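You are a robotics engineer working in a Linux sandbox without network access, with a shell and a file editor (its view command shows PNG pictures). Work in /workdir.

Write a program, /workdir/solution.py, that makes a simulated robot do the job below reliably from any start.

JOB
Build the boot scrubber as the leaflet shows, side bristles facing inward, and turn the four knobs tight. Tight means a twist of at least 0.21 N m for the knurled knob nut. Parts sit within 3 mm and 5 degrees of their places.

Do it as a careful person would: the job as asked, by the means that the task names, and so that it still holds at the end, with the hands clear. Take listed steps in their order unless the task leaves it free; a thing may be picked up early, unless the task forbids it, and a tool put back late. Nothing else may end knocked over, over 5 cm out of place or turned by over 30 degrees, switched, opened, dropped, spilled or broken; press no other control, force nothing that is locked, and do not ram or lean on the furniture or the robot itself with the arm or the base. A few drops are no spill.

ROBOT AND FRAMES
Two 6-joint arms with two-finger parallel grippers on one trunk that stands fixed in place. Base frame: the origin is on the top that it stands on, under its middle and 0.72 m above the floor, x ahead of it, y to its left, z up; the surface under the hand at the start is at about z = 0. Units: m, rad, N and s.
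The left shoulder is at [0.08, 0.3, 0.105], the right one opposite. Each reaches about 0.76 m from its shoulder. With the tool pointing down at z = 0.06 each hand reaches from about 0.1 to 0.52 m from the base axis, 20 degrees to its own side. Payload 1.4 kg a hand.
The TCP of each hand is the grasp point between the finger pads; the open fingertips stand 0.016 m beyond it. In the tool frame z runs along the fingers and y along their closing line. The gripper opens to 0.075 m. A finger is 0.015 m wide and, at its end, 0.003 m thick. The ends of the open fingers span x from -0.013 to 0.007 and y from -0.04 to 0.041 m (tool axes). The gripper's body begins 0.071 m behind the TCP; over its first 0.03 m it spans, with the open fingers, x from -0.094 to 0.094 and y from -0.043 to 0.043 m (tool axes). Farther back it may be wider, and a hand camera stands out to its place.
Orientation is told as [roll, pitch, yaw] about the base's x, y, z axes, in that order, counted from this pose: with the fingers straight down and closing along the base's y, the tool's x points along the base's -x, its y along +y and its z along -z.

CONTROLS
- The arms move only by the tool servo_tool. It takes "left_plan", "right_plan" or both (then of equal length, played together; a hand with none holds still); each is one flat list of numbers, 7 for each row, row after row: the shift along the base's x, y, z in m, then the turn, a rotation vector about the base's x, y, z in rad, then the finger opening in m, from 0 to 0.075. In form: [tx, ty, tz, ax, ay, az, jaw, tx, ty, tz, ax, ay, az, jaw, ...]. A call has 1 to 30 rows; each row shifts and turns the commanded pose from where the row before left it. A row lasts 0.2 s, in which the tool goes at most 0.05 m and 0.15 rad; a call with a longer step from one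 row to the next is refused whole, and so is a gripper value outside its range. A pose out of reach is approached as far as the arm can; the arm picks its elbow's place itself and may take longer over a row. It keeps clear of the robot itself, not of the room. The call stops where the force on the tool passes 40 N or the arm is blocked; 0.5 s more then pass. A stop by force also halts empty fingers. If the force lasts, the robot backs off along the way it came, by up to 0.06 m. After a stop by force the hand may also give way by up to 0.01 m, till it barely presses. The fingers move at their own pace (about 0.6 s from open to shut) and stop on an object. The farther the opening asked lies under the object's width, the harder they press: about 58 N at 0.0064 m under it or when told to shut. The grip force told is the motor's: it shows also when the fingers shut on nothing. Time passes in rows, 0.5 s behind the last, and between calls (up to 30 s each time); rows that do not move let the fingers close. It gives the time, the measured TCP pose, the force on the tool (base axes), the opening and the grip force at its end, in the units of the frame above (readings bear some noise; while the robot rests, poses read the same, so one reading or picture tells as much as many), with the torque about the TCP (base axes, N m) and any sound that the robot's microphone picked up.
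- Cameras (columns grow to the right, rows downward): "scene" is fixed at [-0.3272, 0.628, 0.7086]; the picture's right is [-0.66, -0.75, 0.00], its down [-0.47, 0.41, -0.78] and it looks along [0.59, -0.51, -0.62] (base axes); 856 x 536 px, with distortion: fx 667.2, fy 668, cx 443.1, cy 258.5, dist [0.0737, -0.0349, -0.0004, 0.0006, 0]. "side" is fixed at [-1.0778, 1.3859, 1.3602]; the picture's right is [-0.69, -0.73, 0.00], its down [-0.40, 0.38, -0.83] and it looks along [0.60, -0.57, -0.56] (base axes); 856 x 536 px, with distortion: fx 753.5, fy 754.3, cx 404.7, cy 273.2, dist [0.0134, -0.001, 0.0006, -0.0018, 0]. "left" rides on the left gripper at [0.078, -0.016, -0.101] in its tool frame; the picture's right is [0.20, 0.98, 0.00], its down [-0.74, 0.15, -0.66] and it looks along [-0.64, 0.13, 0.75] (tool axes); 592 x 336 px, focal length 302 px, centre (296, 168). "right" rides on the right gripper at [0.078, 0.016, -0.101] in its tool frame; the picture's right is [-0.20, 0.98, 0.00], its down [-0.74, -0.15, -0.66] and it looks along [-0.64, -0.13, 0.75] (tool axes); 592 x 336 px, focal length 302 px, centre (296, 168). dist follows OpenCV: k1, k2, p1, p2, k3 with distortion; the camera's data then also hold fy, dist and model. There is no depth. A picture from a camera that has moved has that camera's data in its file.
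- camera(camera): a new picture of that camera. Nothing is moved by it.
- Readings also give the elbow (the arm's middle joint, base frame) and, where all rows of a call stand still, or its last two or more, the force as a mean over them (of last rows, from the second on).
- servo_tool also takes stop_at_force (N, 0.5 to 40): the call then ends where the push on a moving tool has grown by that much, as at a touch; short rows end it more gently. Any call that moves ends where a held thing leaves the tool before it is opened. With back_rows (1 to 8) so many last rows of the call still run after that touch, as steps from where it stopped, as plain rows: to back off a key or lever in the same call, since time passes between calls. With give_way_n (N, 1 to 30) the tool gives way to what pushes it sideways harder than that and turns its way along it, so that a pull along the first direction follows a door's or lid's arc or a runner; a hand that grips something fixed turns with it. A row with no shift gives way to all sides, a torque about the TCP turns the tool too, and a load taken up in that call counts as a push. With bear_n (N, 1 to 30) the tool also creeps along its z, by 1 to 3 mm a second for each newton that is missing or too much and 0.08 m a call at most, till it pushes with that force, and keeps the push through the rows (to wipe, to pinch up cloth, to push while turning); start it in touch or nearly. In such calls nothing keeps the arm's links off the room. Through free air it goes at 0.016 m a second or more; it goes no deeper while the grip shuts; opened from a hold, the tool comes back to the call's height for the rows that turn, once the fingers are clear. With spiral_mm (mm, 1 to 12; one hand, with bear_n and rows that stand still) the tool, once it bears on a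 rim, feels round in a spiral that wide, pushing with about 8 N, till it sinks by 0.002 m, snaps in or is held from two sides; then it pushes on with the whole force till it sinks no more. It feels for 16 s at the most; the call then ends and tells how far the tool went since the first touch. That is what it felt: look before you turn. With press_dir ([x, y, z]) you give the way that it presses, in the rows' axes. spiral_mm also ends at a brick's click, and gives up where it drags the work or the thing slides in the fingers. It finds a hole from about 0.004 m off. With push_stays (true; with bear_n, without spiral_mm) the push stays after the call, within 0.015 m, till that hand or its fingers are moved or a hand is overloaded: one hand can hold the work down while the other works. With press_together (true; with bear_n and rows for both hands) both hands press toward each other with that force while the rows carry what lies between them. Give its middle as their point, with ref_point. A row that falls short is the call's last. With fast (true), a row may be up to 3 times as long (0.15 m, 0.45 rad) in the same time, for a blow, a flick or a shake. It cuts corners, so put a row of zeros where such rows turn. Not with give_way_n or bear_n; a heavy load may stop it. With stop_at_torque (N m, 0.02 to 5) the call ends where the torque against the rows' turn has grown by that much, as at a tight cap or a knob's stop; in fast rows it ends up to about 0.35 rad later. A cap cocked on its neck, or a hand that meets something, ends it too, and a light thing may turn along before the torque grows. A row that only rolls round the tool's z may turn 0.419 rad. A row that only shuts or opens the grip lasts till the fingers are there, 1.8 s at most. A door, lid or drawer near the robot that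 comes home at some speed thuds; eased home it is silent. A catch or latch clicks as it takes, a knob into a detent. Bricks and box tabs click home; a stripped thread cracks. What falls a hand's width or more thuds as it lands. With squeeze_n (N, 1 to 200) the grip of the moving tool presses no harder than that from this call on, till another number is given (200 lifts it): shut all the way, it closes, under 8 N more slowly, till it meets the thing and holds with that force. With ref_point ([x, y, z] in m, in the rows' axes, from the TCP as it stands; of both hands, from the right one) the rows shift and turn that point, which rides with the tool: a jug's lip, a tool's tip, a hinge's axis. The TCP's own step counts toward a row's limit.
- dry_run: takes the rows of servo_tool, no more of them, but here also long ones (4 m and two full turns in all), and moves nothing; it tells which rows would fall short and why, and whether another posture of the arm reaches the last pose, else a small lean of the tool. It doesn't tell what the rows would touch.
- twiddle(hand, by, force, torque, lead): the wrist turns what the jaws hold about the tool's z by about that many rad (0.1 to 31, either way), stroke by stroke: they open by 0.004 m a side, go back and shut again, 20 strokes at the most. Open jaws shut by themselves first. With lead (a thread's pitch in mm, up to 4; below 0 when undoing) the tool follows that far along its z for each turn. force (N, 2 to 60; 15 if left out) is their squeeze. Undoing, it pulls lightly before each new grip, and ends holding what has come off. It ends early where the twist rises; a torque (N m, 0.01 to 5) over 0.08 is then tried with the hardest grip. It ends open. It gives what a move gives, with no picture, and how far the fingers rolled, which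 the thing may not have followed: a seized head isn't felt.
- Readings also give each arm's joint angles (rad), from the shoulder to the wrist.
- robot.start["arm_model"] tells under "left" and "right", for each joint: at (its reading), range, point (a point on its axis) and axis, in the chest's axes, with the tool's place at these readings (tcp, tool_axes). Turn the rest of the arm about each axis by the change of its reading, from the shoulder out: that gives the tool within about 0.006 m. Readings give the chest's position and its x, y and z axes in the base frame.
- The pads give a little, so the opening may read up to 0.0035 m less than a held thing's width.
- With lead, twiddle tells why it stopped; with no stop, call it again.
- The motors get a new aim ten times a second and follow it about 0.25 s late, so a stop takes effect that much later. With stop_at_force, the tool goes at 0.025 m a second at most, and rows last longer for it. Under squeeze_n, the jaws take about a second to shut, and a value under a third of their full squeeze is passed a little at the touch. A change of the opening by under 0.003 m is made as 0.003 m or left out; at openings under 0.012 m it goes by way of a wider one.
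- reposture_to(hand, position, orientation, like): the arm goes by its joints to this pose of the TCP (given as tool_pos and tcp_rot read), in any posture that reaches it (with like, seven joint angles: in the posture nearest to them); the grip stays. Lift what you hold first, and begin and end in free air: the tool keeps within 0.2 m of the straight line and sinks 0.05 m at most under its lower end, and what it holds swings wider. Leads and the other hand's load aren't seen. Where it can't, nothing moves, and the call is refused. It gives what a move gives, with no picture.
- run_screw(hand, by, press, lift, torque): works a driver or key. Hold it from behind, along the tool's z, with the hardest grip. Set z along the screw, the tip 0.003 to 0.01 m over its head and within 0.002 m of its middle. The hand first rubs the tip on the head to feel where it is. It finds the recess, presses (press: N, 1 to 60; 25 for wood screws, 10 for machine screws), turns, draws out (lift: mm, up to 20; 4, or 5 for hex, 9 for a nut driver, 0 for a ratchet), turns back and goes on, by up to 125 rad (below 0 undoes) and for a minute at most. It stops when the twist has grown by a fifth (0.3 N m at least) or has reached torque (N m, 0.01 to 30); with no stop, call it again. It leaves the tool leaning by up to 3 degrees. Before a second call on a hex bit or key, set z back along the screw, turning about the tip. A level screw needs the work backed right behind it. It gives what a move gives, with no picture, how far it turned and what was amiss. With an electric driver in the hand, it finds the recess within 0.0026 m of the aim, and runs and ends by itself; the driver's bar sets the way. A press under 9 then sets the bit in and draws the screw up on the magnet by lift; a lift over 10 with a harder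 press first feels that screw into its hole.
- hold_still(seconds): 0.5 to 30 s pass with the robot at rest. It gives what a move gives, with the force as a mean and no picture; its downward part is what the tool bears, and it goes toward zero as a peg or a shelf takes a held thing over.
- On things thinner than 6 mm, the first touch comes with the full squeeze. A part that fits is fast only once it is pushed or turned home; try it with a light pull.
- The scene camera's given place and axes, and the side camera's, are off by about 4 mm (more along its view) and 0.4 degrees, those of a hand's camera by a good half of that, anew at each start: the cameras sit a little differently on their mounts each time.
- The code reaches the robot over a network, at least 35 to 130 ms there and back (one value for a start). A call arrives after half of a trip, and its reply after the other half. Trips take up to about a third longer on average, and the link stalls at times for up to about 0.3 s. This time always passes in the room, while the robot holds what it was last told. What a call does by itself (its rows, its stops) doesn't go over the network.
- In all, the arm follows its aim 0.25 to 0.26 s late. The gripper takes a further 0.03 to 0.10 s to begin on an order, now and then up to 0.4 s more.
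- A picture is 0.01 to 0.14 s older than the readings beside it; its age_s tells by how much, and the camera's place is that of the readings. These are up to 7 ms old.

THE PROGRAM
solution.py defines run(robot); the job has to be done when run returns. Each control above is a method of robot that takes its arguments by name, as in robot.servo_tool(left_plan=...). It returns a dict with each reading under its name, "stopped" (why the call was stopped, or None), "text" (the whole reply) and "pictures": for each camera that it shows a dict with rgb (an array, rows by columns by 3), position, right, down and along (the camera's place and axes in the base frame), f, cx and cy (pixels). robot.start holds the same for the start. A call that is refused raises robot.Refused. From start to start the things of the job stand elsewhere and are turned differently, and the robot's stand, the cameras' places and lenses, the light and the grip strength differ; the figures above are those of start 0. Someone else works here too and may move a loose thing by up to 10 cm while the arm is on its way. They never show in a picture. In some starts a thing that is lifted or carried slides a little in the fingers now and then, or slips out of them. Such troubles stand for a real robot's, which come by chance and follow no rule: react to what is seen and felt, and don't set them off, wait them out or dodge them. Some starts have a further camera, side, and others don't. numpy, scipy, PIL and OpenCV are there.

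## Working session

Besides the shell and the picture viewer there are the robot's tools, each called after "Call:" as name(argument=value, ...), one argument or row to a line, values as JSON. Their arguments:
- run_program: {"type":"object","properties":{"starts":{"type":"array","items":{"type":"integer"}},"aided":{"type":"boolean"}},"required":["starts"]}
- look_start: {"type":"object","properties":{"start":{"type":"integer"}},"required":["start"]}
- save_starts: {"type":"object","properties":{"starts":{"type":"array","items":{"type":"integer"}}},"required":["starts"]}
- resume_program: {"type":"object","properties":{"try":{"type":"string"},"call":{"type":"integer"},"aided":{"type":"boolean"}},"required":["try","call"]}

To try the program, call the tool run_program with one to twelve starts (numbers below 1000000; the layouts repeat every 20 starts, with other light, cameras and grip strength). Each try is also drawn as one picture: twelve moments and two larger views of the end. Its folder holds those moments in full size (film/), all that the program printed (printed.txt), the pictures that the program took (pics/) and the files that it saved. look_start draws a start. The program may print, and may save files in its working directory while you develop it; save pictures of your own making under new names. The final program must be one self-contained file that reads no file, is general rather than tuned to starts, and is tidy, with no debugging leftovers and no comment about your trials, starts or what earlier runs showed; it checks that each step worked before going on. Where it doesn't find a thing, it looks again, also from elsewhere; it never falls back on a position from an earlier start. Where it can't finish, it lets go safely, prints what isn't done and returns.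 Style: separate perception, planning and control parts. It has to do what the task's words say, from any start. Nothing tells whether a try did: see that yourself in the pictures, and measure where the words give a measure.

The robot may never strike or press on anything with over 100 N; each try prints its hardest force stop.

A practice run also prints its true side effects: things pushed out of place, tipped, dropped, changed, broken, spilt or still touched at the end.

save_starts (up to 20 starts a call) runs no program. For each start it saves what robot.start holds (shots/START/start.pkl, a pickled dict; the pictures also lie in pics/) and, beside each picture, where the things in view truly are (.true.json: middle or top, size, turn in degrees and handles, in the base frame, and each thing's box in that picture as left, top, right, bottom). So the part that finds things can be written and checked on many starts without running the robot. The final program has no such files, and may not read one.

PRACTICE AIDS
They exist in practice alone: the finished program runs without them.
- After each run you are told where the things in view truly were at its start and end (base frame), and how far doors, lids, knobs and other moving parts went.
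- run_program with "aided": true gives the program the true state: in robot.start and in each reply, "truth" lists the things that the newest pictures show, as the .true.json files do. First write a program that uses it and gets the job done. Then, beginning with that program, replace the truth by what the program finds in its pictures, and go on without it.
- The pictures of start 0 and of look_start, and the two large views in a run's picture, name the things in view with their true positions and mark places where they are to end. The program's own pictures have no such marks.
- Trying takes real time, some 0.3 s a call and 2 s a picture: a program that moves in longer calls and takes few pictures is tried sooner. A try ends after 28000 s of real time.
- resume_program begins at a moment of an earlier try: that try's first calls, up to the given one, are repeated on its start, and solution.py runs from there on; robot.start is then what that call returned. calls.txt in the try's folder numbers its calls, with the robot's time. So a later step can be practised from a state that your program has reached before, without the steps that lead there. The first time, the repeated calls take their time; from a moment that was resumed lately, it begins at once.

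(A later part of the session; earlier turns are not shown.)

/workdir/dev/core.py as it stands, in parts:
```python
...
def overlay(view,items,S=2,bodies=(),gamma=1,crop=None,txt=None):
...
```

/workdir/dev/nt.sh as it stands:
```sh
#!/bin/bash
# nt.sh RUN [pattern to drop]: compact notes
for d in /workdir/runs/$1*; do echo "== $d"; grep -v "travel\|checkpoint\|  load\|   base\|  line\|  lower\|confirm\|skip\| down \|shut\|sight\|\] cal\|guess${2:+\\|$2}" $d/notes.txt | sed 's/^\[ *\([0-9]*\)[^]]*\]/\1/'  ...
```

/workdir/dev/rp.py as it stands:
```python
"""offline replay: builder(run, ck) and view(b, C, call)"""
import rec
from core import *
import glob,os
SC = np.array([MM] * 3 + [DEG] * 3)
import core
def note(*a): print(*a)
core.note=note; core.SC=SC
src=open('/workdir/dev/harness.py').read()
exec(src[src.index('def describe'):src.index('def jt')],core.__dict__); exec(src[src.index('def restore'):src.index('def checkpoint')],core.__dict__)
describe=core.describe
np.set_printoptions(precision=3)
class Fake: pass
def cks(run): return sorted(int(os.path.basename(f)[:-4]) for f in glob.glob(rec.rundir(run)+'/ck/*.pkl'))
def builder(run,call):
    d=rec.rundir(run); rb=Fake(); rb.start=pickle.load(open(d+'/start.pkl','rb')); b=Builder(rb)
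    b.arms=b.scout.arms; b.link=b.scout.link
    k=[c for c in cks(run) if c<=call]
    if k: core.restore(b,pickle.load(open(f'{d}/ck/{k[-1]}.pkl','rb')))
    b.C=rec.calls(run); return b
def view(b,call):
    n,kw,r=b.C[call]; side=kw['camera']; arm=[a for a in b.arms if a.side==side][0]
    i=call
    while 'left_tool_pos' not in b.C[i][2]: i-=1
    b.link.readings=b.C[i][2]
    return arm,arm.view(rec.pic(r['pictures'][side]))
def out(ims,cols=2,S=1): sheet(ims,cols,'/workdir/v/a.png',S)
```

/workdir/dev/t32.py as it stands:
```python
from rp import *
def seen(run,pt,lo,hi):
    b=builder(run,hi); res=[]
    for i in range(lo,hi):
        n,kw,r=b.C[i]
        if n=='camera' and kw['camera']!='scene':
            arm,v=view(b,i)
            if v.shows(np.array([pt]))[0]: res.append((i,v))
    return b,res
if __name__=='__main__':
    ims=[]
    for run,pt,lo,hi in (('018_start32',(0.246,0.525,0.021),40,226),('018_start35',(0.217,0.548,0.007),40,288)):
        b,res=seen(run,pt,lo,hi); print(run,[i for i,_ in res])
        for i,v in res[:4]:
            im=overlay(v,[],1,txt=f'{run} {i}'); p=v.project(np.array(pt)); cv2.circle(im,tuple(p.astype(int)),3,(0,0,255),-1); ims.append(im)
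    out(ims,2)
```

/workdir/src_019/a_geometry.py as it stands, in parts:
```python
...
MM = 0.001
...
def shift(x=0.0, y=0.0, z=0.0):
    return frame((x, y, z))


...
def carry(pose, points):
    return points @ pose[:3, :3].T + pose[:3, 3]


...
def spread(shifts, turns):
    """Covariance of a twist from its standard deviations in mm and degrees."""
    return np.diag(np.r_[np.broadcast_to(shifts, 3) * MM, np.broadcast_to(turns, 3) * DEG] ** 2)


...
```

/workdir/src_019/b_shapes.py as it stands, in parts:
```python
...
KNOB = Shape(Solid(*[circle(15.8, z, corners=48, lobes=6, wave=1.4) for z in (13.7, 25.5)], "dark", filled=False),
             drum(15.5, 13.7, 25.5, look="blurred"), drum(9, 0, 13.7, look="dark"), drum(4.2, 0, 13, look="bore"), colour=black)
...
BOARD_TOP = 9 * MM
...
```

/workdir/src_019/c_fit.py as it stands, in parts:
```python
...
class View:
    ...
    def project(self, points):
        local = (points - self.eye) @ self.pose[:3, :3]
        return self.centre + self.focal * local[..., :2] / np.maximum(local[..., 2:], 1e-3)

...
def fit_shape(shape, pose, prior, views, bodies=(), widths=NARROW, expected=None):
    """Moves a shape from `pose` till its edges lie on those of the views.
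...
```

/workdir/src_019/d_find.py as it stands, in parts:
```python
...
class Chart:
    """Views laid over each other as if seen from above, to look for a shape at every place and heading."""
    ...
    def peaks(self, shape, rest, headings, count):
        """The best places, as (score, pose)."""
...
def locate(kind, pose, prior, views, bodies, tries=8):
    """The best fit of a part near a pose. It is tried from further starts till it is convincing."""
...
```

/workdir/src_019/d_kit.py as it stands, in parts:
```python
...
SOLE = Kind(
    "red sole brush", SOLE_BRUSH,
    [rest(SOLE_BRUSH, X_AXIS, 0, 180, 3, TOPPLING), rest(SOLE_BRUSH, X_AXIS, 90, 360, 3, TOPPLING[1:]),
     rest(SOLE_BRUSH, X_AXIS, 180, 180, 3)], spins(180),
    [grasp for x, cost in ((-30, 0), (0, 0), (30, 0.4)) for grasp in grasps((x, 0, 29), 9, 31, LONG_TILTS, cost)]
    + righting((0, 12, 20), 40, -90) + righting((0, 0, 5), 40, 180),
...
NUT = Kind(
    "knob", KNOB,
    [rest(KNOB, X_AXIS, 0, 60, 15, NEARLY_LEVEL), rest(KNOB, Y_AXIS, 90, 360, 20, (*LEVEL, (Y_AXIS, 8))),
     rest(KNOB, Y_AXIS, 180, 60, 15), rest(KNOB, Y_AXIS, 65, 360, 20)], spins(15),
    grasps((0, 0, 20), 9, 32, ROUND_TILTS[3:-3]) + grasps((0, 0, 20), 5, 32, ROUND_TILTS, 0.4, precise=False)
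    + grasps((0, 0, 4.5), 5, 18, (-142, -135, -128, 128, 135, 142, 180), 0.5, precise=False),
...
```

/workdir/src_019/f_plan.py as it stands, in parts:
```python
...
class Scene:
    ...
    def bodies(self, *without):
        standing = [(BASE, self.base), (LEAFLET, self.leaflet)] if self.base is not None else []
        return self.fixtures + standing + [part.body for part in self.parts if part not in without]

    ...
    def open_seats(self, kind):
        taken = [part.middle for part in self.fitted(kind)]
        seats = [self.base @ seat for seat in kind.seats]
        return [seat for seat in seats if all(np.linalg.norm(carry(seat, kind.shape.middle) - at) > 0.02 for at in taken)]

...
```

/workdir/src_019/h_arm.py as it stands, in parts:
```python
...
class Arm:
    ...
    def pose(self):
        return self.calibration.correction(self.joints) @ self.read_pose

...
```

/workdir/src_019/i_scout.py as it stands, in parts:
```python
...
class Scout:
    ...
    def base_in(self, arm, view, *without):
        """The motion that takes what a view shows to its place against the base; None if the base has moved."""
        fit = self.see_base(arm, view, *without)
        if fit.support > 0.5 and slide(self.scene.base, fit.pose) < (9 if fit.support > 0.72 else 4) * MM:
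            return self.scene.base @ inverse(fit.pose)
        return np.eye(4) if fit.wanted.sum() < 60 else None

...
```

```bash
cd /workdir/dev; cat > t44.py <<'EOF'
from t32 import *
pt=np.array((0.376-0.004,-0.361+0.002,0.025))
b,res=seen('019_start46',pt,1185,1357); print([i for i,_ in res])
ims=[]
for i,v in res[:12]:
    p=v.project(pt).astype(int); im=np.pad(v.image[:,:,::-1].astype(np.uint8),((80,80),(80,80),(0,0)))[p[1]:p[1]+160,p[0]:p[0]+160]
    im=cv2.resize(im,None,fx=2,fy=2,interpolation=cv2.INTER_CUBIC); cv2.putText(im,str(i),(3,18),0,0.6,(0,255,255),2); ims.append(im)
out(ims,4)
V=[v for i,v in res if 1215<i<=1232]
ch=Chart(V,pt[:2]+[[-.1,-.1],[.1,.1]])
for way in NUT.rests:
    for fl in (0,BOARD_TOP):
        for s,P in ch.peaks(KNOB,shift(z=fl)@way.pose,way.headings,1):
            f=fit_shape(KNOB,P,spread(4,6),V,b.scene.bodies(),widths=(4,3,2,1.5,1.3))
            print(round(np.degrees(np.arccos(way.pose[2,2]))),fl,round(s,2),(carry(P,KNOB.middle)/MM).round(),round(np.degrees(np.arctan2(P[1,2],P[0,2]))),'fit',round(f.support,2),round(f.weakest,2),(carry(f.pose,KNOB.middle)/MM).round(),round(np.degrees(np.arccos(f.pose[2,2]))))
EOF
python t44.py
```

```text
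[1219, 1223, 1228, 1230, 1236, 1242, 1244, 1293, 1295, 1301, 1305, 1344, 1346]
0 0 0.18 [ 376. -357.   13.] 0 fit 0.35 0.33 [ 377. -358.   16.] 3
0 0.009000000000000001 0.19 [ 376. -357.   22.] 0 fit 0.44 0.41 [ 377. -358.   23.] 4
90 0 0.14 [ 378. -355.   15.] -100 fit 0.38 0.36 [ 377. -356.   25.] 87
90 0.009000000000000001 0.18 [ 376. -355.   24.] -100 fit 0.4 0.41 [ 377. -355.   27.] 92
180 0 0.14 [ 382. -361.   13.] 30 fit 0.26 0.24 [ 380. -362.   19.] 175
180 0.009000000000000001 0.18 [ 380. -359.   22.] 45 fit 0.29 0.29 [ 379. -360.   27.] 177
65 0 0.14 [ 380. -369.   14.] 100 fit 0.41 0.35 [ 378. -367.   17.] 64
65 0.009000000000000001 0.14 [ 380. -363.   23.] 120 fit 0.38 0.37 [ 378. -362.   26.] 67
```

View /workdir/v/a.png

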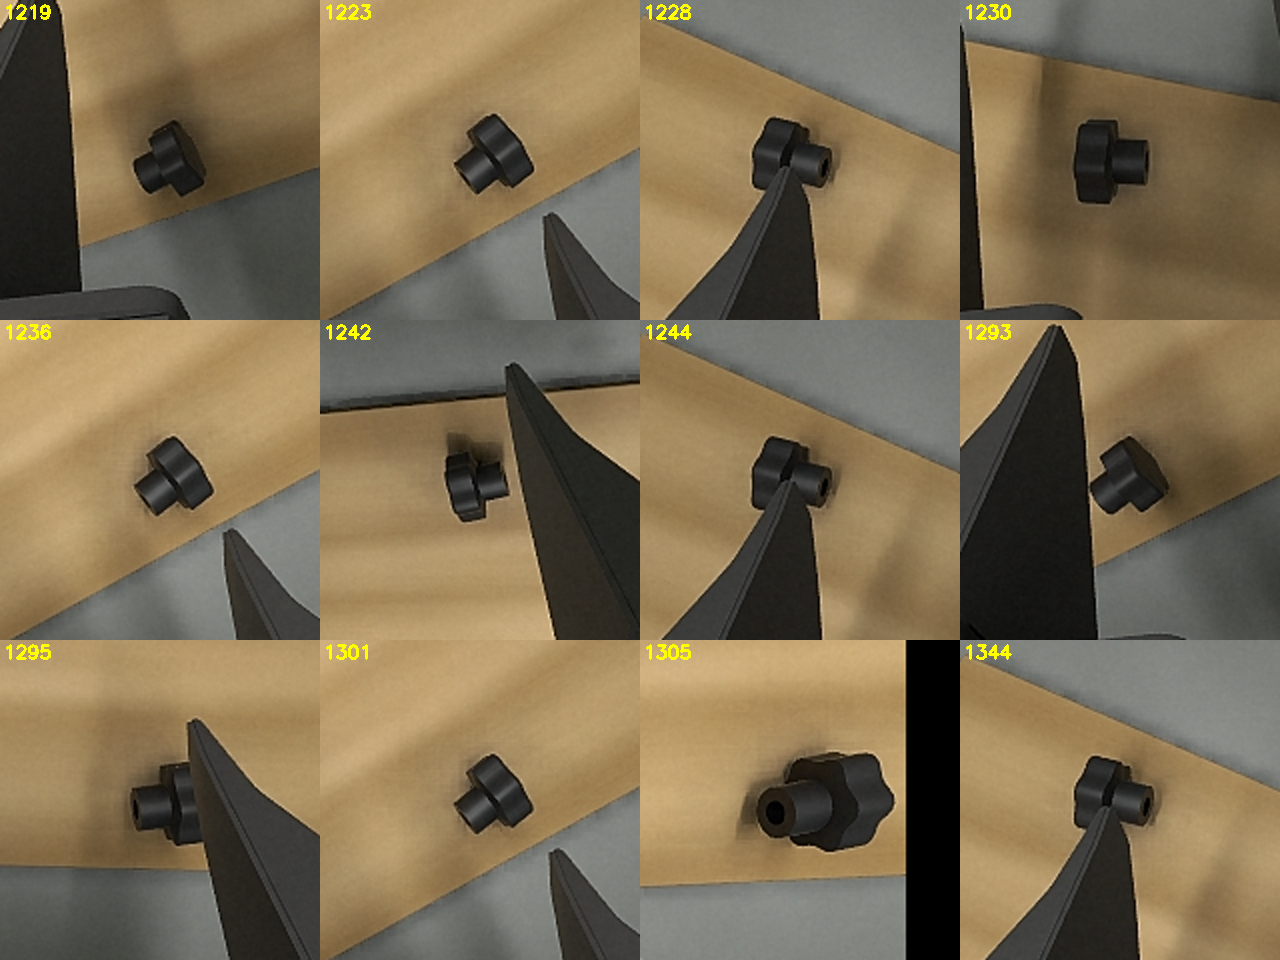

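```bash
cd /workdir/dev; cat ../src/c_fit.py | sed -n 60,192p; cat t38.py
```

```text
    @cached_property
    def clear(self):
        """For each pixel, 1 if it looks past the riders and 0 if not."""
        columns, rows = np.meshgrid(*[np.arange(3, size, 6) for size in self.size])
        rays = np.c_[(np.c_[columns.ravel(), rows.ravel()] - self.centre) / self.focal, np.ones(rows.size)]
        shown = self.shows(carry(self.pose, rays)).reshape(rows.shape).astype(np.float32)
        return cv2.resize(cv2.erode(shown, None), tuple(self.size))


@dataclass
class Outline:
    """The edge points of a shape that one view should show."""
    points: np.ndarray      # in the shape's frame
    pixels: np.ndarray
    normals: np.ndarray     # across the edge, in the picture, away from the solid
    shaded: np.ndarray      # where it is known to get brighter along the normal
    weights: np.ndarray     # the share of an independent measurement that each is worth
    colour: callable        # that shows behind the other edges, if one is known


def outline(view, shape, pose, bodies=()):
    sight = unit(carry(inverse(pose), view.eye) - shape.points)
    face, flank = (shape.faces * sight).sum(1), (shape.flanks * sight).sum(1)
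    crease = ((shape.faces * shape.flanks).sum(1) < 0.8) & (face > 0.05) & (flank > 0.05)
    rim = (face > 0) != (flank > 0)
    relief, bore, dark = shape.looks == "relief", shape.looks == "bore", shape.looks == "dark"
    wanted = np.where(relief, (flank > 0.15) & (np.abs(shape.faces[:, 2]) > 0.9), rim | (crease & ~dark))
    wanted = np.where(bore | (shape.looks == "opening"), face > 0.2, wanted)
    if dark.any():      # such edges don't show against the shape itself
        beside = shape.points + 1.5 * MM * unit(shape.faces + shape.flanks)
        wanted &= ~(dark & shape.hides(carry(inverse(pose), view.eye), beside - 0.05 * sight))
    index = np.flatnonzero(wanted)
    index = index[view.shows(carry(pose, shape.points[index]), [(shape, pose), *bodies])]
    points = shape.points[index]

    def moved(offsets):
        return view.project(carry(pose, points + offsets))

    pixels = moved(0)
    along = (moved(shape.steps[index] / 10) - pixels) * 10
    normals = unit(along[:, ::-1] * [-1, 1])
    inward = np.where((relief | bore)[index, None], shape.inward[index], -shape.faces[index] - shape.flanks[index])
    normals[((moved(inward * 0.1 * MM) - pixels) * normals).sum(1) > 0] *= -1
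    weights = np.minimum(np.linalg.norm(along, axis=1) / 4, 1)
    return Outline(points, pixels, normals, (relief | bore | dark)[index], weights, shape.vivid and shape.colour)


def find_edges(view, line, width):
    """For each point of an outline: how far across it the picture's edge lies, and how clear that is."""
    span = np.ceil(2.5 * width + 2)
    offsets = np.arange(-span, span + 0.25, 0.5)
    across = line.pixels[:, None] + offsets[:, None] * line.normals[:, None]
    along = (line.normals[:, ::-1] * [-1, 1])[:, None]
    profiles = np.mean([sample(view.image, across + step * along) for step in (-1.3, 0, 1.3)], 0)
    slopes = 2 * gaussian_filter1d(profiles, 1.2, axis=1, order=1, mode="nearest")
    shaded = line.shaded[:, None]
    strength = np.where(shaded, np.maximum(slopes.mean(2), 0), np.sqrt((slopes ** 2).mean(2)))
    strength /= profiles.mean((1, 2))[:, None] + 20
    inner = strength[:, 1:-1]
    peaks = (inner >= strength[:, :-2]) & (inner > strength[:, 2:])
    if line.colour:
        behind = line.colour(cv2.cvtColor(profiles, cv2.COLOR_RGB2HSV))[:, np.maximum(np.arange(1, len(offsets) - 1) - 4, 0)]
        peaks &= shaded | (behind > 0.3)
    merit = peaks * np.minimum(inner, 0.08 + 0.2 * inner) * np.exp(-0.5 * (offsets[1:-1] / (1.5 * width)) ** 2)
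    rows, best = np.arange(len(merit)), merit.argmax(1) + 1
    before, peak, after = (strength[rows, best + step] for step in (-1, 0, 1))
    clarity = np.clip((peak - 0.015) / 0.04, 0, 1) * (merit.max(1) > 0)
    refined = offsets[best] + 0.25 * (before - after) / np.minimum(before - 2 * peak + after, -1e-9)
    return np.where(clarity > 0, refined, 0), clarity


@dataclass
class Fit:
    pose: np.ndarray
    information: np.ndarray     # what the pictures tell about a twist in the shape's frame
    found: np.ndarray           # the edge points that are there, by the shape's axis that they lie across
    wanted: np.ndarray          # those that should be

    @property
    def amount(self):
        return self.found.sum()

    @property
    def support(self):
        """The share of the expected edges that are there."""
        return self.amount / max(self.wanted.sum(), 1e-9)

    @property
    def weakest(self):
        """That share across the axis where it is least."""
        return ((self.found + 1) / (self.wanted + 1.3)).min()


NARROW, WIDE = (4, 3, 2, 1.3, 1, 1), (6, 4, 3, 2, 1.3, 1, 1)        # pixels within which edges are sought, round by round


def fit_shape(shape, pose, prior, views, bodies=(), widths=NARROW, expected=None):
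    """Moves a shape from `pose` till its edges lie on those of the views.

    `prior` is the covariance of the pose about `expected` (by default the given pose).
    """
    anchor, stiffness = inverse(pose if expected is None else expected), np.linalg.inv(prior)
    result = Fit(pose, np.zeros((6, 6)), np.zeros(3), np.zeros(3))
    for width in widths:
        matches = []
        for view in views:
            line = outline(view, shape, pose, bodies)
            if len(line.points):
                offsets, clarity = find_edges(view, line, width)
                matches.append((view, line, (line.pixels * line.normals).sum(1) + offsets, clarity * line.weights))
        if not matches:
            break
        for _ in range(3):
            information, pull, found, wanted = np.zeros((6, 6)), np.zeros(6), np.zeros(3), np.zeros(3)
            for view, line, goals, weights in matches:
                relative = inverse(view.pose) @ pose
                local = carry(relative, line.points)
                depth = np.maximum(local[:, 2:], 1e-3)
                reach = (local[:, :2] / depth * line.normals).sum(1, keepdims=True)
                misses = goals - line.normals @ view.centre - view.focal * reach[:, 0]
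                slopes = (view.focal / depth * np.c_[line.normals, -reach]) @ relative[:3, :3]
                jacobian = np.c_[slopes, np.cross(line.points, slopes)]
                trust = weights / (1 + (misses / (0.5 * width)) ** 2) / width ** 2
                information += jacobian.T @ (jacobian * trust[:, None])
                pull += jacobian.T @ (trust * misses)
                found += (weights * np.exp(-0.5 * (misses / 0.8) ** 2)) @ unit(slopes) ** 2
                wanted += line.weights @ unit(slopes) ** 2
            step = np.linalg.solve(information + stiffness, pull - stiffness @ to_twist(anchor @ pose))
            pose = pose @ from_twist(step)
        result = Fit(pose, information, found, wanted)
    return result


from t33 import *
np.set_printoptions(precision=0)
for run in sys.argv[1:]:
    b,V=first_views(run); F=[]
    for side in V:
        ch=chart_of(b,V,side); solid=b.scene.bodies()
        for kind in KINDS:
            fits=spot(kind,ch,solid,len(kind.seats),(0,BOARD_TOP)); solid+=[(kind.shape,p) for m,p in fits[:len(kind.seats)] if m>SURE]
            F+=[(m,kind,p) for m,p in fits]
    print(run,flush=True)
    for kind in KINDS:
        fs=sorted([f for f in F if f[1] is kind],key=lambda f:-f[0]); n=len(kind.seats)
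        print('  ',kind.name[:6],[round(float(f[0]),2) for f in fs[:n]],'|',*[f"{f[0]:.2f}{carry(f[2],kind.shape.middle)/MM}" for f in fs[n:n+2]], *[f" weak:{carry(f[2],kind.shape.middle)/MM} t{np.degrees(np.arccos(f[2][2,2])):.0f}" for f in fs[:n] if f[0]<0.3])
```

```bash
cd /workdir/dev; cat > t45.py <<'EOF'
from t32 import *
pt=np.array((0.376-0.004,-0.361+0.002,0.025))
b,res=seen('019_start46',pt,1185,1357)
V=[v for i,v in res if 1215<i<=1232]
ch=Chart(V,pt[:2]+[[-.1,-.1],[.1,.1]])
way=NUT.rests[1]
s,P=ch.peaks(KNOB,shift(z=BOARD_TOP)@way.pose,way.headings,1)[0]
f=fit_shape(KNOB,P,spread(4,6),V,b.scene.bodies(),widths=(4,3,2,1.5,1.3))
ims=[]
for i,v in res[:6]:
    g=locate(NUT,f.pose,spread(2.5,2),[v],b.scene.bodies(),1)
    print(i,round(g.support,2),round(g.weakest,2),((g.pose-f.pose)[:3,3]/MM).round(1))
    p=v.project(pt).astype(int)
    for T in (f.pose,g.pose):
        im=overlay(v,[(KNOB,T)],3); im=np.pad(im,((150,150),(150,150),(0,0)))[3*p[1]:3*p[1]+300,3*p[0]:3*p[0]+300]; ims.append(im)
out(ims,4)
EOF
python t45.py; grep -E "cal|sight" ../runs/019_start46/notes.txt | cut -c1-190 | tail -10
```

```text
1219 0.47 0.49 [-0.1  0.1 -0.3]
1223 0.49 0.5 [ 0.  -0.5  0.4]
1228 0.52 0.52 [-0.7  0.1  0.3]
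1230 0.41 0.37 [ 1.6  0.1 -0.4]
1236 0.5 0.5 [-0.5 -0.9 -0.4]
1242 0.52 0.54 [-0.3 -0.7 -0.8]
[  26   63.9   12] sight right (np.float64(0.94), 429, array([ -2.5,   3.7, -13. ,  -1.1,  -1.5,   1.8]))
[  28   71.2   13] sight right (np.float64(0.89), 624, array([ 0.2,  1.8,  2. , -0.2,  0.1, -0. ]))
[  31   81.3   14] sight right (np.float64(0.92), 565, array([-2.2, -0.7, -0.9,  0.2, -0. , -0.1]))
[  33   85.1   15] sight right (np.float64(0.94), 203, array([-0.6, -0.1,  1.5, -0.2, -0.3,  0. ]))
[  35   87.9   15] sight right (np.float64(0.91), 670, array([ 1.1, -1.6, -1.1, -0.2,  0.2, -0.1]))
[  37   91.3   16] sight right (np.float64(0.92), 427, array([ 0.5, -0.8, -0.1,  0. ,  0. , -0.1]))
[  39   94.6   17] sight right (np.float64(0.85), 579, array([-0.4,  0.4, -0.7, -0. ,  0.2, -0. ]))
[  41  101.2   18] sight right (np.float64(0.88), 518, array([ 0.9, -0.3,  0.3, -0.1,  0. ,  0. ]))
[  41  101.2   18] cal [-0.1  0.7 -0.1  0.6  0.  -0.6  0.   0.1  0.2 -1.   1.3 -2.2  0.1 -1.5  0.   0.6 -2.2 -0.8  0.   0.1  0.1]
[  41  101.2   18] cal [-0.1 -0.2 -0.3  0.8 -1.2  2.5  0.   0.1  0.1  1.  -1.3 -1.2 -0.1 -0.4 -0.   1.2  0.5 -2.9 -0.1  0.1  0.1]
```

View /workdir/v/a.png

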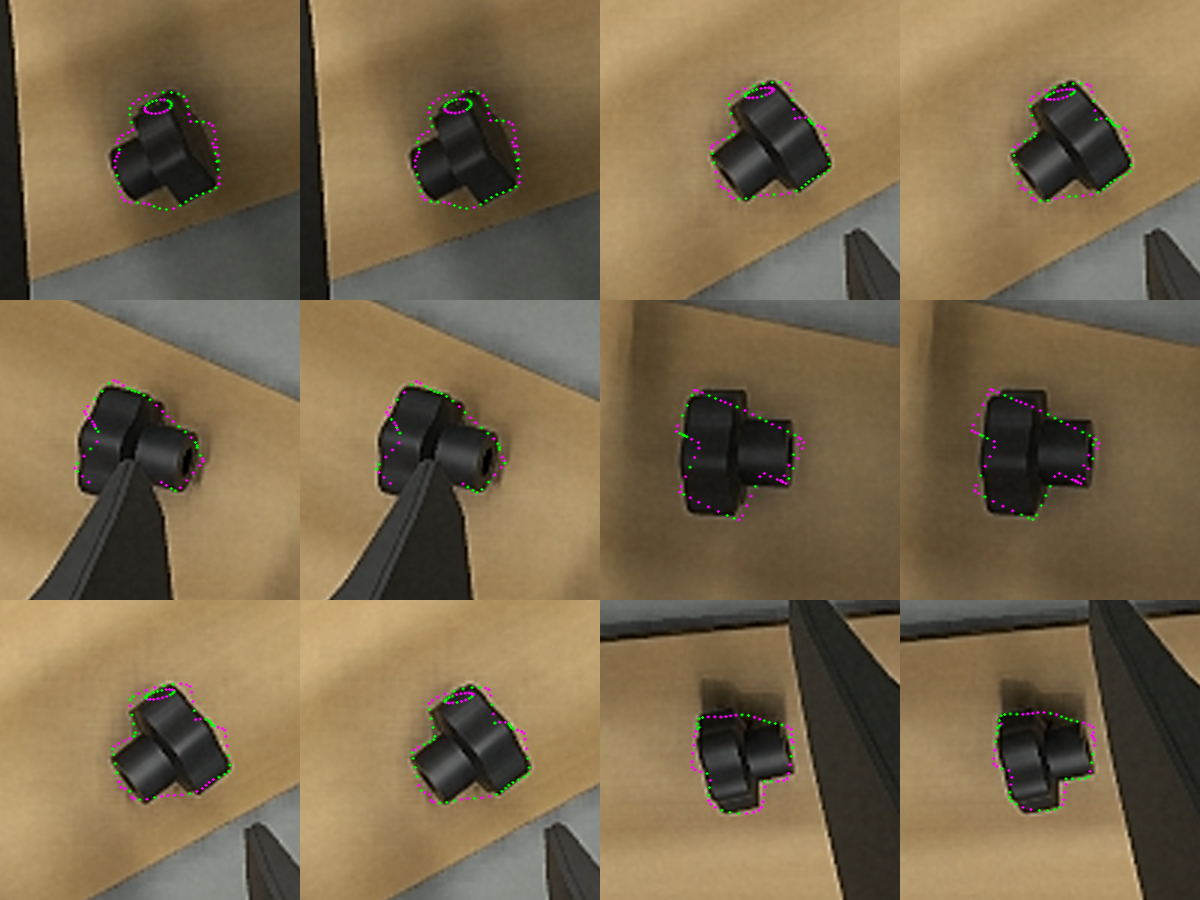

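```bash
cd /workdir; f(){ awk -v a=$2 -v b=$3 '{n=substr($0,2,4)+0} n>=a && n<=b' runs/019_start$1/notes.txt | grep -v -E "travel|checkpoint|   base" | sed -E 's/^\[ *([0-9]+) +[0-9.]+ +[0-9]+\]/\1/; s/ +/ /g' | cut -c1-130; }; f 46 118 149; echo; for s in 44 47 51; do n=$(grep -m1 "isn't down" runs/019_start$s/notes.txt | cut -c2-5); echo "== $s"; f $s $((n-28)) $((n+3)); done
```

```text
118 VERIFY red sole brush 2 0.67 181 [-0.4 0.2 1.1] [0.9 0.6 2.4 3. ] [0.8 0.8 0.7 0.7]
118 PICK left red sole brush [274.6 235.3 30.9] yaw 1 tilt 8 grasp 2 cost 1.0 0.3
120 confirm red sole brush 0.87 0.53 54 [0.1 1.4 0.5] [ 0.1 -0. -0.4]
122 confirm red sole brush 0.91 0.61 53 [-0.1 0.3 0.2] [ 0. 0.1 -0. ]
123 down [ 0.3 0.3 -0.4 0.2 0. -0. ]
124 shut 30.2 31.0
126 load red sole brush 2.0 0.99 25 [-0. 0.5 0.4 -0.2 -0.5 -0.6]
126 TO True [320.1 60.6 10. ] 0.7
128 load red sole brush 1.0 0.98 26 [ 0. 0.1 -0.2 -0.1 0.1 0.1]
131 load red sole brush 0.3 0.88 23 [-0. -0.2 -0. 0.1 0. -0.1]
131 line [[-0.4, 0.5, -0.5], [-0.4, 0.3, -1.2]] [ 0.2 0.2 -0.1]
134 rise left 11.999999999999996
137 VERIFY red sole brush 1 0.89 64 [0.2 0.3 0.4] [3.8 2. 2.6 4.4] [3. 3. 1.8 1.8]
139 VERIFY red sole brush 2 0.85 233 [ 1.2 -3.2 3.4] [9.4 4.2 5.8 4.1] [0.8 0.8 0.8 0.8]
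141 VERIFY red sole brush 3 0.75 283 [ 1.2 -2.9 2.4] [7.8 3.7 4.4 3.9] [0.8 0.8 0.6 0.7]
143 VERIFY red sole brush 4 0.78 412 [ 1.1 -3.3 2.9] [9.5 4.2 5.2 4.7] [0.7 0.6 0.6 0.6]
145 VERIFY red sole brush 5 0.78 502 [ 0.8 -3.2 3. ] [7.9 3.7 6.2 3.8] [0.7 0.6 0.6 0.5]
145 SETBACK the red sole brush isn't down on its seat
147 PICK left red sole brush [321.1 60.8 32.7] yaw 0 tilt 10 grasp 3 cost 6.1 4.8
149 confirm red sole brush 0.33 0.31 20 [0.3 0.4 0.3] [ 0.2 -0.1 -0.7]
149 SETBACK not where it was seen: red sole brush

== 44
122 VERIFY red sole brush 3 0.73 300 [-0.2 0.4 2.1] [2.4 3.3 1. 1.9] [0.6 0.6 0.5 0.5]
122 PICK left red sole brush [286.5 368. 30.2] yaw -0 tilt 0 grasp 3 cost 1.0 0.1
124 confirm red sole brush 0.99 0.93 49 [0.1 0.8 0.1] [ 0. -0. 0.2]
124 confirm scraper bar 0.75 0.75 139 [-0.6 1. -0.1] [-0.1 0.2 0. ]
126 confirm red sole brush 0.99 0.8 48 [-0. -0.1 0.3] [0. 0.1 0. ]
126 confirm scraper bar 0.79 0.51 148 [0.5 0.6 0.8] [ 0.4 0.3 -0. ]
127 down [-0.1 0.5 0.2 -0. 0.1 0. ]
128 shut 29.6 31.0
130 load red sole brush 2.0 1.0 26 [-0.1 -0.2 -0.4 0.1 0.5 0.1]
130 TO True [330.3 57. 10. ] 0.9
132 load red sole brush 1.0 0.99 25 [-0.1 -0. -0.2 0. 0.2 0.1]
135 load red sole brush 0.3 0.73 19 [ 0. -0.4 0. 0.1 -0.1 -0.2]
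135 line [[0.1, -0.5, -0.5], [0.1, 1.0, -0.7]] [0.1 0.1 0.4]
138 rise left 20.000000000000004
141 VERIFY red sole brush 1 0.82 65 [ 2.1 -1.7 0.4] [3.5 3.4 3.1 2.2] [3.9 3.3 1.3 1.1]
143 VERIFY red sole brush 2 0.72 196 [0. 2. 7.2] [11. 13.7 2.5 4.1] [0.9 1. 0.8 0.8]
145 VERIFY red sole brush 3 0.72 295 [-0.2 1.1 7.5] [12.4 14. 1.5 2.8] [0.8 0.9 0.5 0.5]
147 VERIFY red sole brush 4 0.74 350 [ 0.9 -1.5 3.6] [8.1 4.7 3.3 1.7] [0.7 0.7 0.5 0.5]
149 VERIFY red sole brush 5 0.72 375 [ 0.9 -1.1 3.3] [7.4 5.3 2. 1.3] [0.6 0.6 0.5 0.5]
149 SETBACK the red sole brush isn't down on its seat
151 PICK left red sole brush [331.8 57.1 33.2] yaw 0 tilt 4 grasp 2 cost 4.2 2.7
== 47
76 find 0.56 red sole brush [257.8 229.2 30.4] yaw 0 tilt 2
76 find 0.52 red sole brush [257.7 365.9 31.4] yaw 0 tilt 2
76 find 0.52 red sole brush [257.7 298. 31.4] yaw 0 tilt 0
76 find 0.51 sleeve [450.7 384.9 22.6] yaw -0 tilt 1
76 find 0.47 scraper bar [256.3 487.6 25.8] yaw 0 tilt 1
76 find 0.46 knob [ 336.6 -491.6 12.1] yaw 0 tilt 2
76 find 0.43 sleeve [451. 302.4 22.2] yaw 1 tilt 1
76 find 0.42 scraper bar [256.8 431.8 24.3] yaw 0 tilt 1
76 find 0.42 blue side brush [ 258.9 -129.8 26.6] yaw -180 tilt 9
76 find 0.41 knob [ 415.3 -479.8 12.1] yaw 10 tilt 1
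76 find 0.4 yellow side brush [ 260.9 -369.9 22.5] yaw -0 tilt 2
76 find 0.4 yellow side brush [ 259.9 -288.6 23.3] yaw -180 tilt 0
76 find 0.38 blue side brush [ 259.3 -208.6 23. ] yaw 0 tilt 1
76 find 0.36 sleeve [387.9 363.8 22.4] yaw -1 tilt 1
76 find 0.33 knob [ 425.6 -134.8 20. ] yaw -0 tilt 2
76 find 0.33 sleeve [420. 539. 9.4] yaw 95 tilt 87
76 find 0.23 knob [ 425.7 -205.4 19.2] yaw -1 tilt 1
76 skip 0.22 sleeve [454.5 298.4 11.3] yaw 0 tilt 84
76 skip 0.16 scraper bar [349.3 194.8 21.6] yaw 0 tilt 4
76 skip 0.16 sleeve [ 97.3 -379.7 20.3] yaw -145 tilt 90
76 skip 0.14 sleeve [126.2 446. 9.6] yaw -87 tilt 91
76 skip 0.14 sleeve [158.3 430.6 13.4] yaw -0 tilt 2
76 skip 0.14 scraper bar [351.3 192.5 16.1] yaw 0 tilt 4
76 PICK left red sole brush [257.8 229.2 30.4] yaw 0 tilt 0 grasp 2 cost 0.2 0.1
78 confirm red sole brush 0.97 0.95 58 [0.2 0.4 0.2] [ 0. -0.1 0.1]
78 confirm red sole brush 0.94 0.88 84 [-0.1 0.4 -0.5] [-0.3 -0.1 0.1]
80 confirm red sole brush 0.96 0.81 55 [ 0.1 0.1 -1.2] [-0.1 -0.3 0.1]
80 confirm red sole brush 0.9 0.86 76 [ 0. 0.7 -0.9] [-0.4 -0.3 0. ]
81 down [-0.1 -1. -0.6 -0.1 0. 0.3]
82 shut 29.6 31.0
84 load red sole brush 2.0 0.79 20 [-0. -1.2 -0.3 0.4 -0.7 0.7]
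84 TO True [320.1 109.2 10. ] 0.1
85 TEXT ['heard: thud', 'stopped in row 12 (left hand): the held thing left the tool; the commanded pose is now the measured one']
86 DROPPED over the seat the left arm was stopped: stopped in row 12 (left hand): the held thing left the tool; the commanded pose
90 VERIFY red sole brush 1 0.82 140 [ 0.4 -7. 5.1] [11.8 10.4 8.5 5.6] [1.6 1.6 1.4 1.3]
92 VERIFY red sole brush 2 0.89 254 [ 0.7 -7.1 5.6] [13.5 10.6 9.4 4.9] [0.4 0.4 0.4 0.4]
94 VERIFY red sole brush 3 0.9 415 [ 0.8 -7.1 5.6] [13.8 10.8 9.2 4.7] [0.3 0.3 0.4 0.4]
96 VERIFY red sole brush 4 0.88 501 [ 0.8 -7.1 5.7] [13.8 10.8 9.4 4.8] [0.3 0.3 0.3 0.3]
98 VERIFY red sole brush 5 0.9 670 [ 0.8 -7.1 5.7] [13.9 10.8 9.3 4.8] [0.2 0.2 0.3 0.3]
98 SETBACK the red sole brush isn't down on its seat
100 PICK left red sole brush [320.9 105.6 35.4] yaw 2 tilt 10 grasp 3 cost 1.3 0.7
== 51
122 VERIFY red sole brush 3 0.77 266 [ 1.5 0.3 -0. ] [2.1 1.7 1.7 2.1] [0.6 0.6 0.6 0.6]
122 PICK left red sole brush [278. 302. 30.4] yaw -0 tilt 1 grasp 2 cost 0.6 0.0
124 confirm red sole brush 0.94 0.92 55 [ 0.1 -1.2 0.2] [0. 0.1 0.2]
126 confirm red sole brush 0.92 0.81 52 [-0.2 -0.2 1. ] [ 0.1 0.3 -0.1]
127 down [ 0. 0.2 -0.2 -0.1 0.1 -0.2]
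128 shut 29.6 31.0
130 load red sole brush 2.0 1.0 25 [-0. 0.2 -0.3 -0.1 0.8 0.2]
130 TO True [322.9 7.2 10. ] 0.5
132 load red sole brush 1.0 0.96 27 [-0. -0.3 -0.2 0.2 0. 0.3]
135 load red sole brush 0.3 0.96 27 [ 0. -0.1 -0. 0.1 0.1 -0. ]
135 line [[-0.1, -1.2, -0.1], [-0.1, -0.3, -0.5]] [-0. 0.1 0.3]
138 rise left 16.0
141 VERIFY red sole brush 1 0.79 75 [ 1.5 -0.4 -2.9] [7.1 6.7 1.7 1.7] [2.5 3.2 1. 1.1]
143 VERIFY red sole brush 2 0.82 144 [-1.1 1.1 1.6] [1.3 1.9 2.6 4.2] [0.9 0.9 0.8 0.8]
145 VERIFY red sole brush 3 0.71 214 [0.1 2.3 1.5] [2.4 5.1 2.9 3.8] [0.8 0.8 0.7 0.7]
147 VERIFY red sole brush 4 0.7 290 [0.1 2.4 1.7] [2.5 5.1 3. 4.5] [0.7 0.7 0.5 0.5]
149 VERIFY red sole brush 5 0.71 378 [-0. 2.5 2.1] [2.6 5.7 2.8 4.4] [0.6 0.6 0.5 0.5]
149 SETBACK the red sole brush isn't down on its seat
152 PICK right red sole brush [323. 7.2 32. ] yaw 0 tilt 7 grasp 3 cost 2.6 1.7
```

```bash
cd /workdir/dev; cat > t46.py <<'EOF'
from rp import *
core.note=lambda *a:None
ims=[]
for run,calls,y in (('019_start44',(143,145,147),0),('019_start46',(139,141,143),0),('019_start51',(143,145,147),0)):
    b=builder(run,calls[0]); seat=b.scene.open_seats(SOLE)[0]
    b.scene.parts=[p for p in b.scene.parts if p.fitted]
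    for c in calls:
        arm,v=view(b,c); corr=b.scout.base_in(arm,v); v.pose=corr@v.pose
        p=v.project(carry(seat,SOLE.shape.middle)); x0=int(np.clip(p[0]-150,0,292)); y0=int(np.clip(p[1]-110,0,116))
        ims.append(overlay(v,[(SOLE.shape,seat)],2,b.scene.bodies(),crop=(x0,y0,x0+300,y0+220),txt=f'{run[-2:]} {c}'))
out(ims,3)
EOF
python t46.py; W=120 bash nt.sh 019_start44 | grep -E "PICK|SETB|find .*red|VERIFY red" | sed -n 12,34p
```

```text
141 VERIFY red sole brush 1 0.82 65 [ 2.1 -1.7 0.4] [3.5 3.4 3.1 2.2] [3.9 3.3 1.3 1.1]
143 VERIFY red sole brush 2 0.72 196 [0. 2. 7.2] [11. 13.7 2.5 4.1] [0.9 1. 0.8 0.8]
145 VERIFY red sole brush 3 0.72 295 [-0.2 1.1 7.5] [12.4 14. 1.5 2.8] [0.8 0.9 0.5 0.5]
147 VERIFY red sole brush 4 0.74 350 [ 0.9 -1.5 3.6] [8.1 4.7 3.3 1.7] [0.7 0.7 0.5 0.5]
149 VERIFY red sole brush 5 0.72 375 [ 0.9 -1.1 3.3] [7.4 5.3 2. 1.3] [0.6 0.6 0.5 0.5]
151 PICK left red sole brush [331.8 57.1 33.2] yaw 0 tilt 4 grasp 2 cost 4.2 2.7
153 SETBACK not where it was seen: red sole brush
202 find 0.32 red sole brush [311.6 -12.3 79.9] yaw 180 tilt 1
202 PICK left red sole brush [311.6 -12.3 79.9] yaw 180 tilt 0 grasp 10 cost 1.2 0.2
204 SETBACK not where it was seen: red sole brush
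219 find 0.31 red sole brush [418.1 61.8 27.2] yaw 1 tilt 174
220 PICK left red sole brush [418.1 61.8 27.2] yaw 1 tilt 174 grasp 32 cost 16.3 2.7
222 SETBACK not where it was seen: red sole brush
270 find 0.18 red sole brush [331.6 56.7 36.5] yaw 0 tilt 4
270 PICK left red sole brush [331.6 56.7 36.5] yaw 0 tilt 4 grasp 17 cost 3.9 2.9
290 VERIFY red sole brush 1 0.84 110 [0. 0.1 0.1] [0.5 1.7 1.6 0.8] [4.9 4.9 1.6 1.7]
292 VERIFY red sole brush 2 0.81 220 [-0.3 0.4 1.5] [1.3 3.5 1. 1.8] [1.2 1.2 0.7 0.7]
294 VERIFY red sole brush 3 0.7 300 [-0.1 -0. 2.6] [3.9 3.4 1.8 1.3] [0.5 0.6 0.4 0.4]
294 PICK left scraper bar [286.5 433.9 22.6] yaw -1 tilt 2 grasp 4 cost 1.2 0.1
329 PICK left scraper bar [196.2 526.1 24.1] yaw 162 tilt 9 grasp 12 cost 2.7 0.7
353 PICK left sleeve [344.4 511.6 23.1] yaw -0 tilt 0 grasp 6 cost 0.8 0.1
375 PICK left sleeve [443.9 469.8 22.8] yaw 0 tilt 0 grasp 6 cost 1.1 0.3
403 PICK left sleeve [493.3 299.6 21.8] yaw 0 tilt 0 grasp 1 cost 1.7 0.9
```

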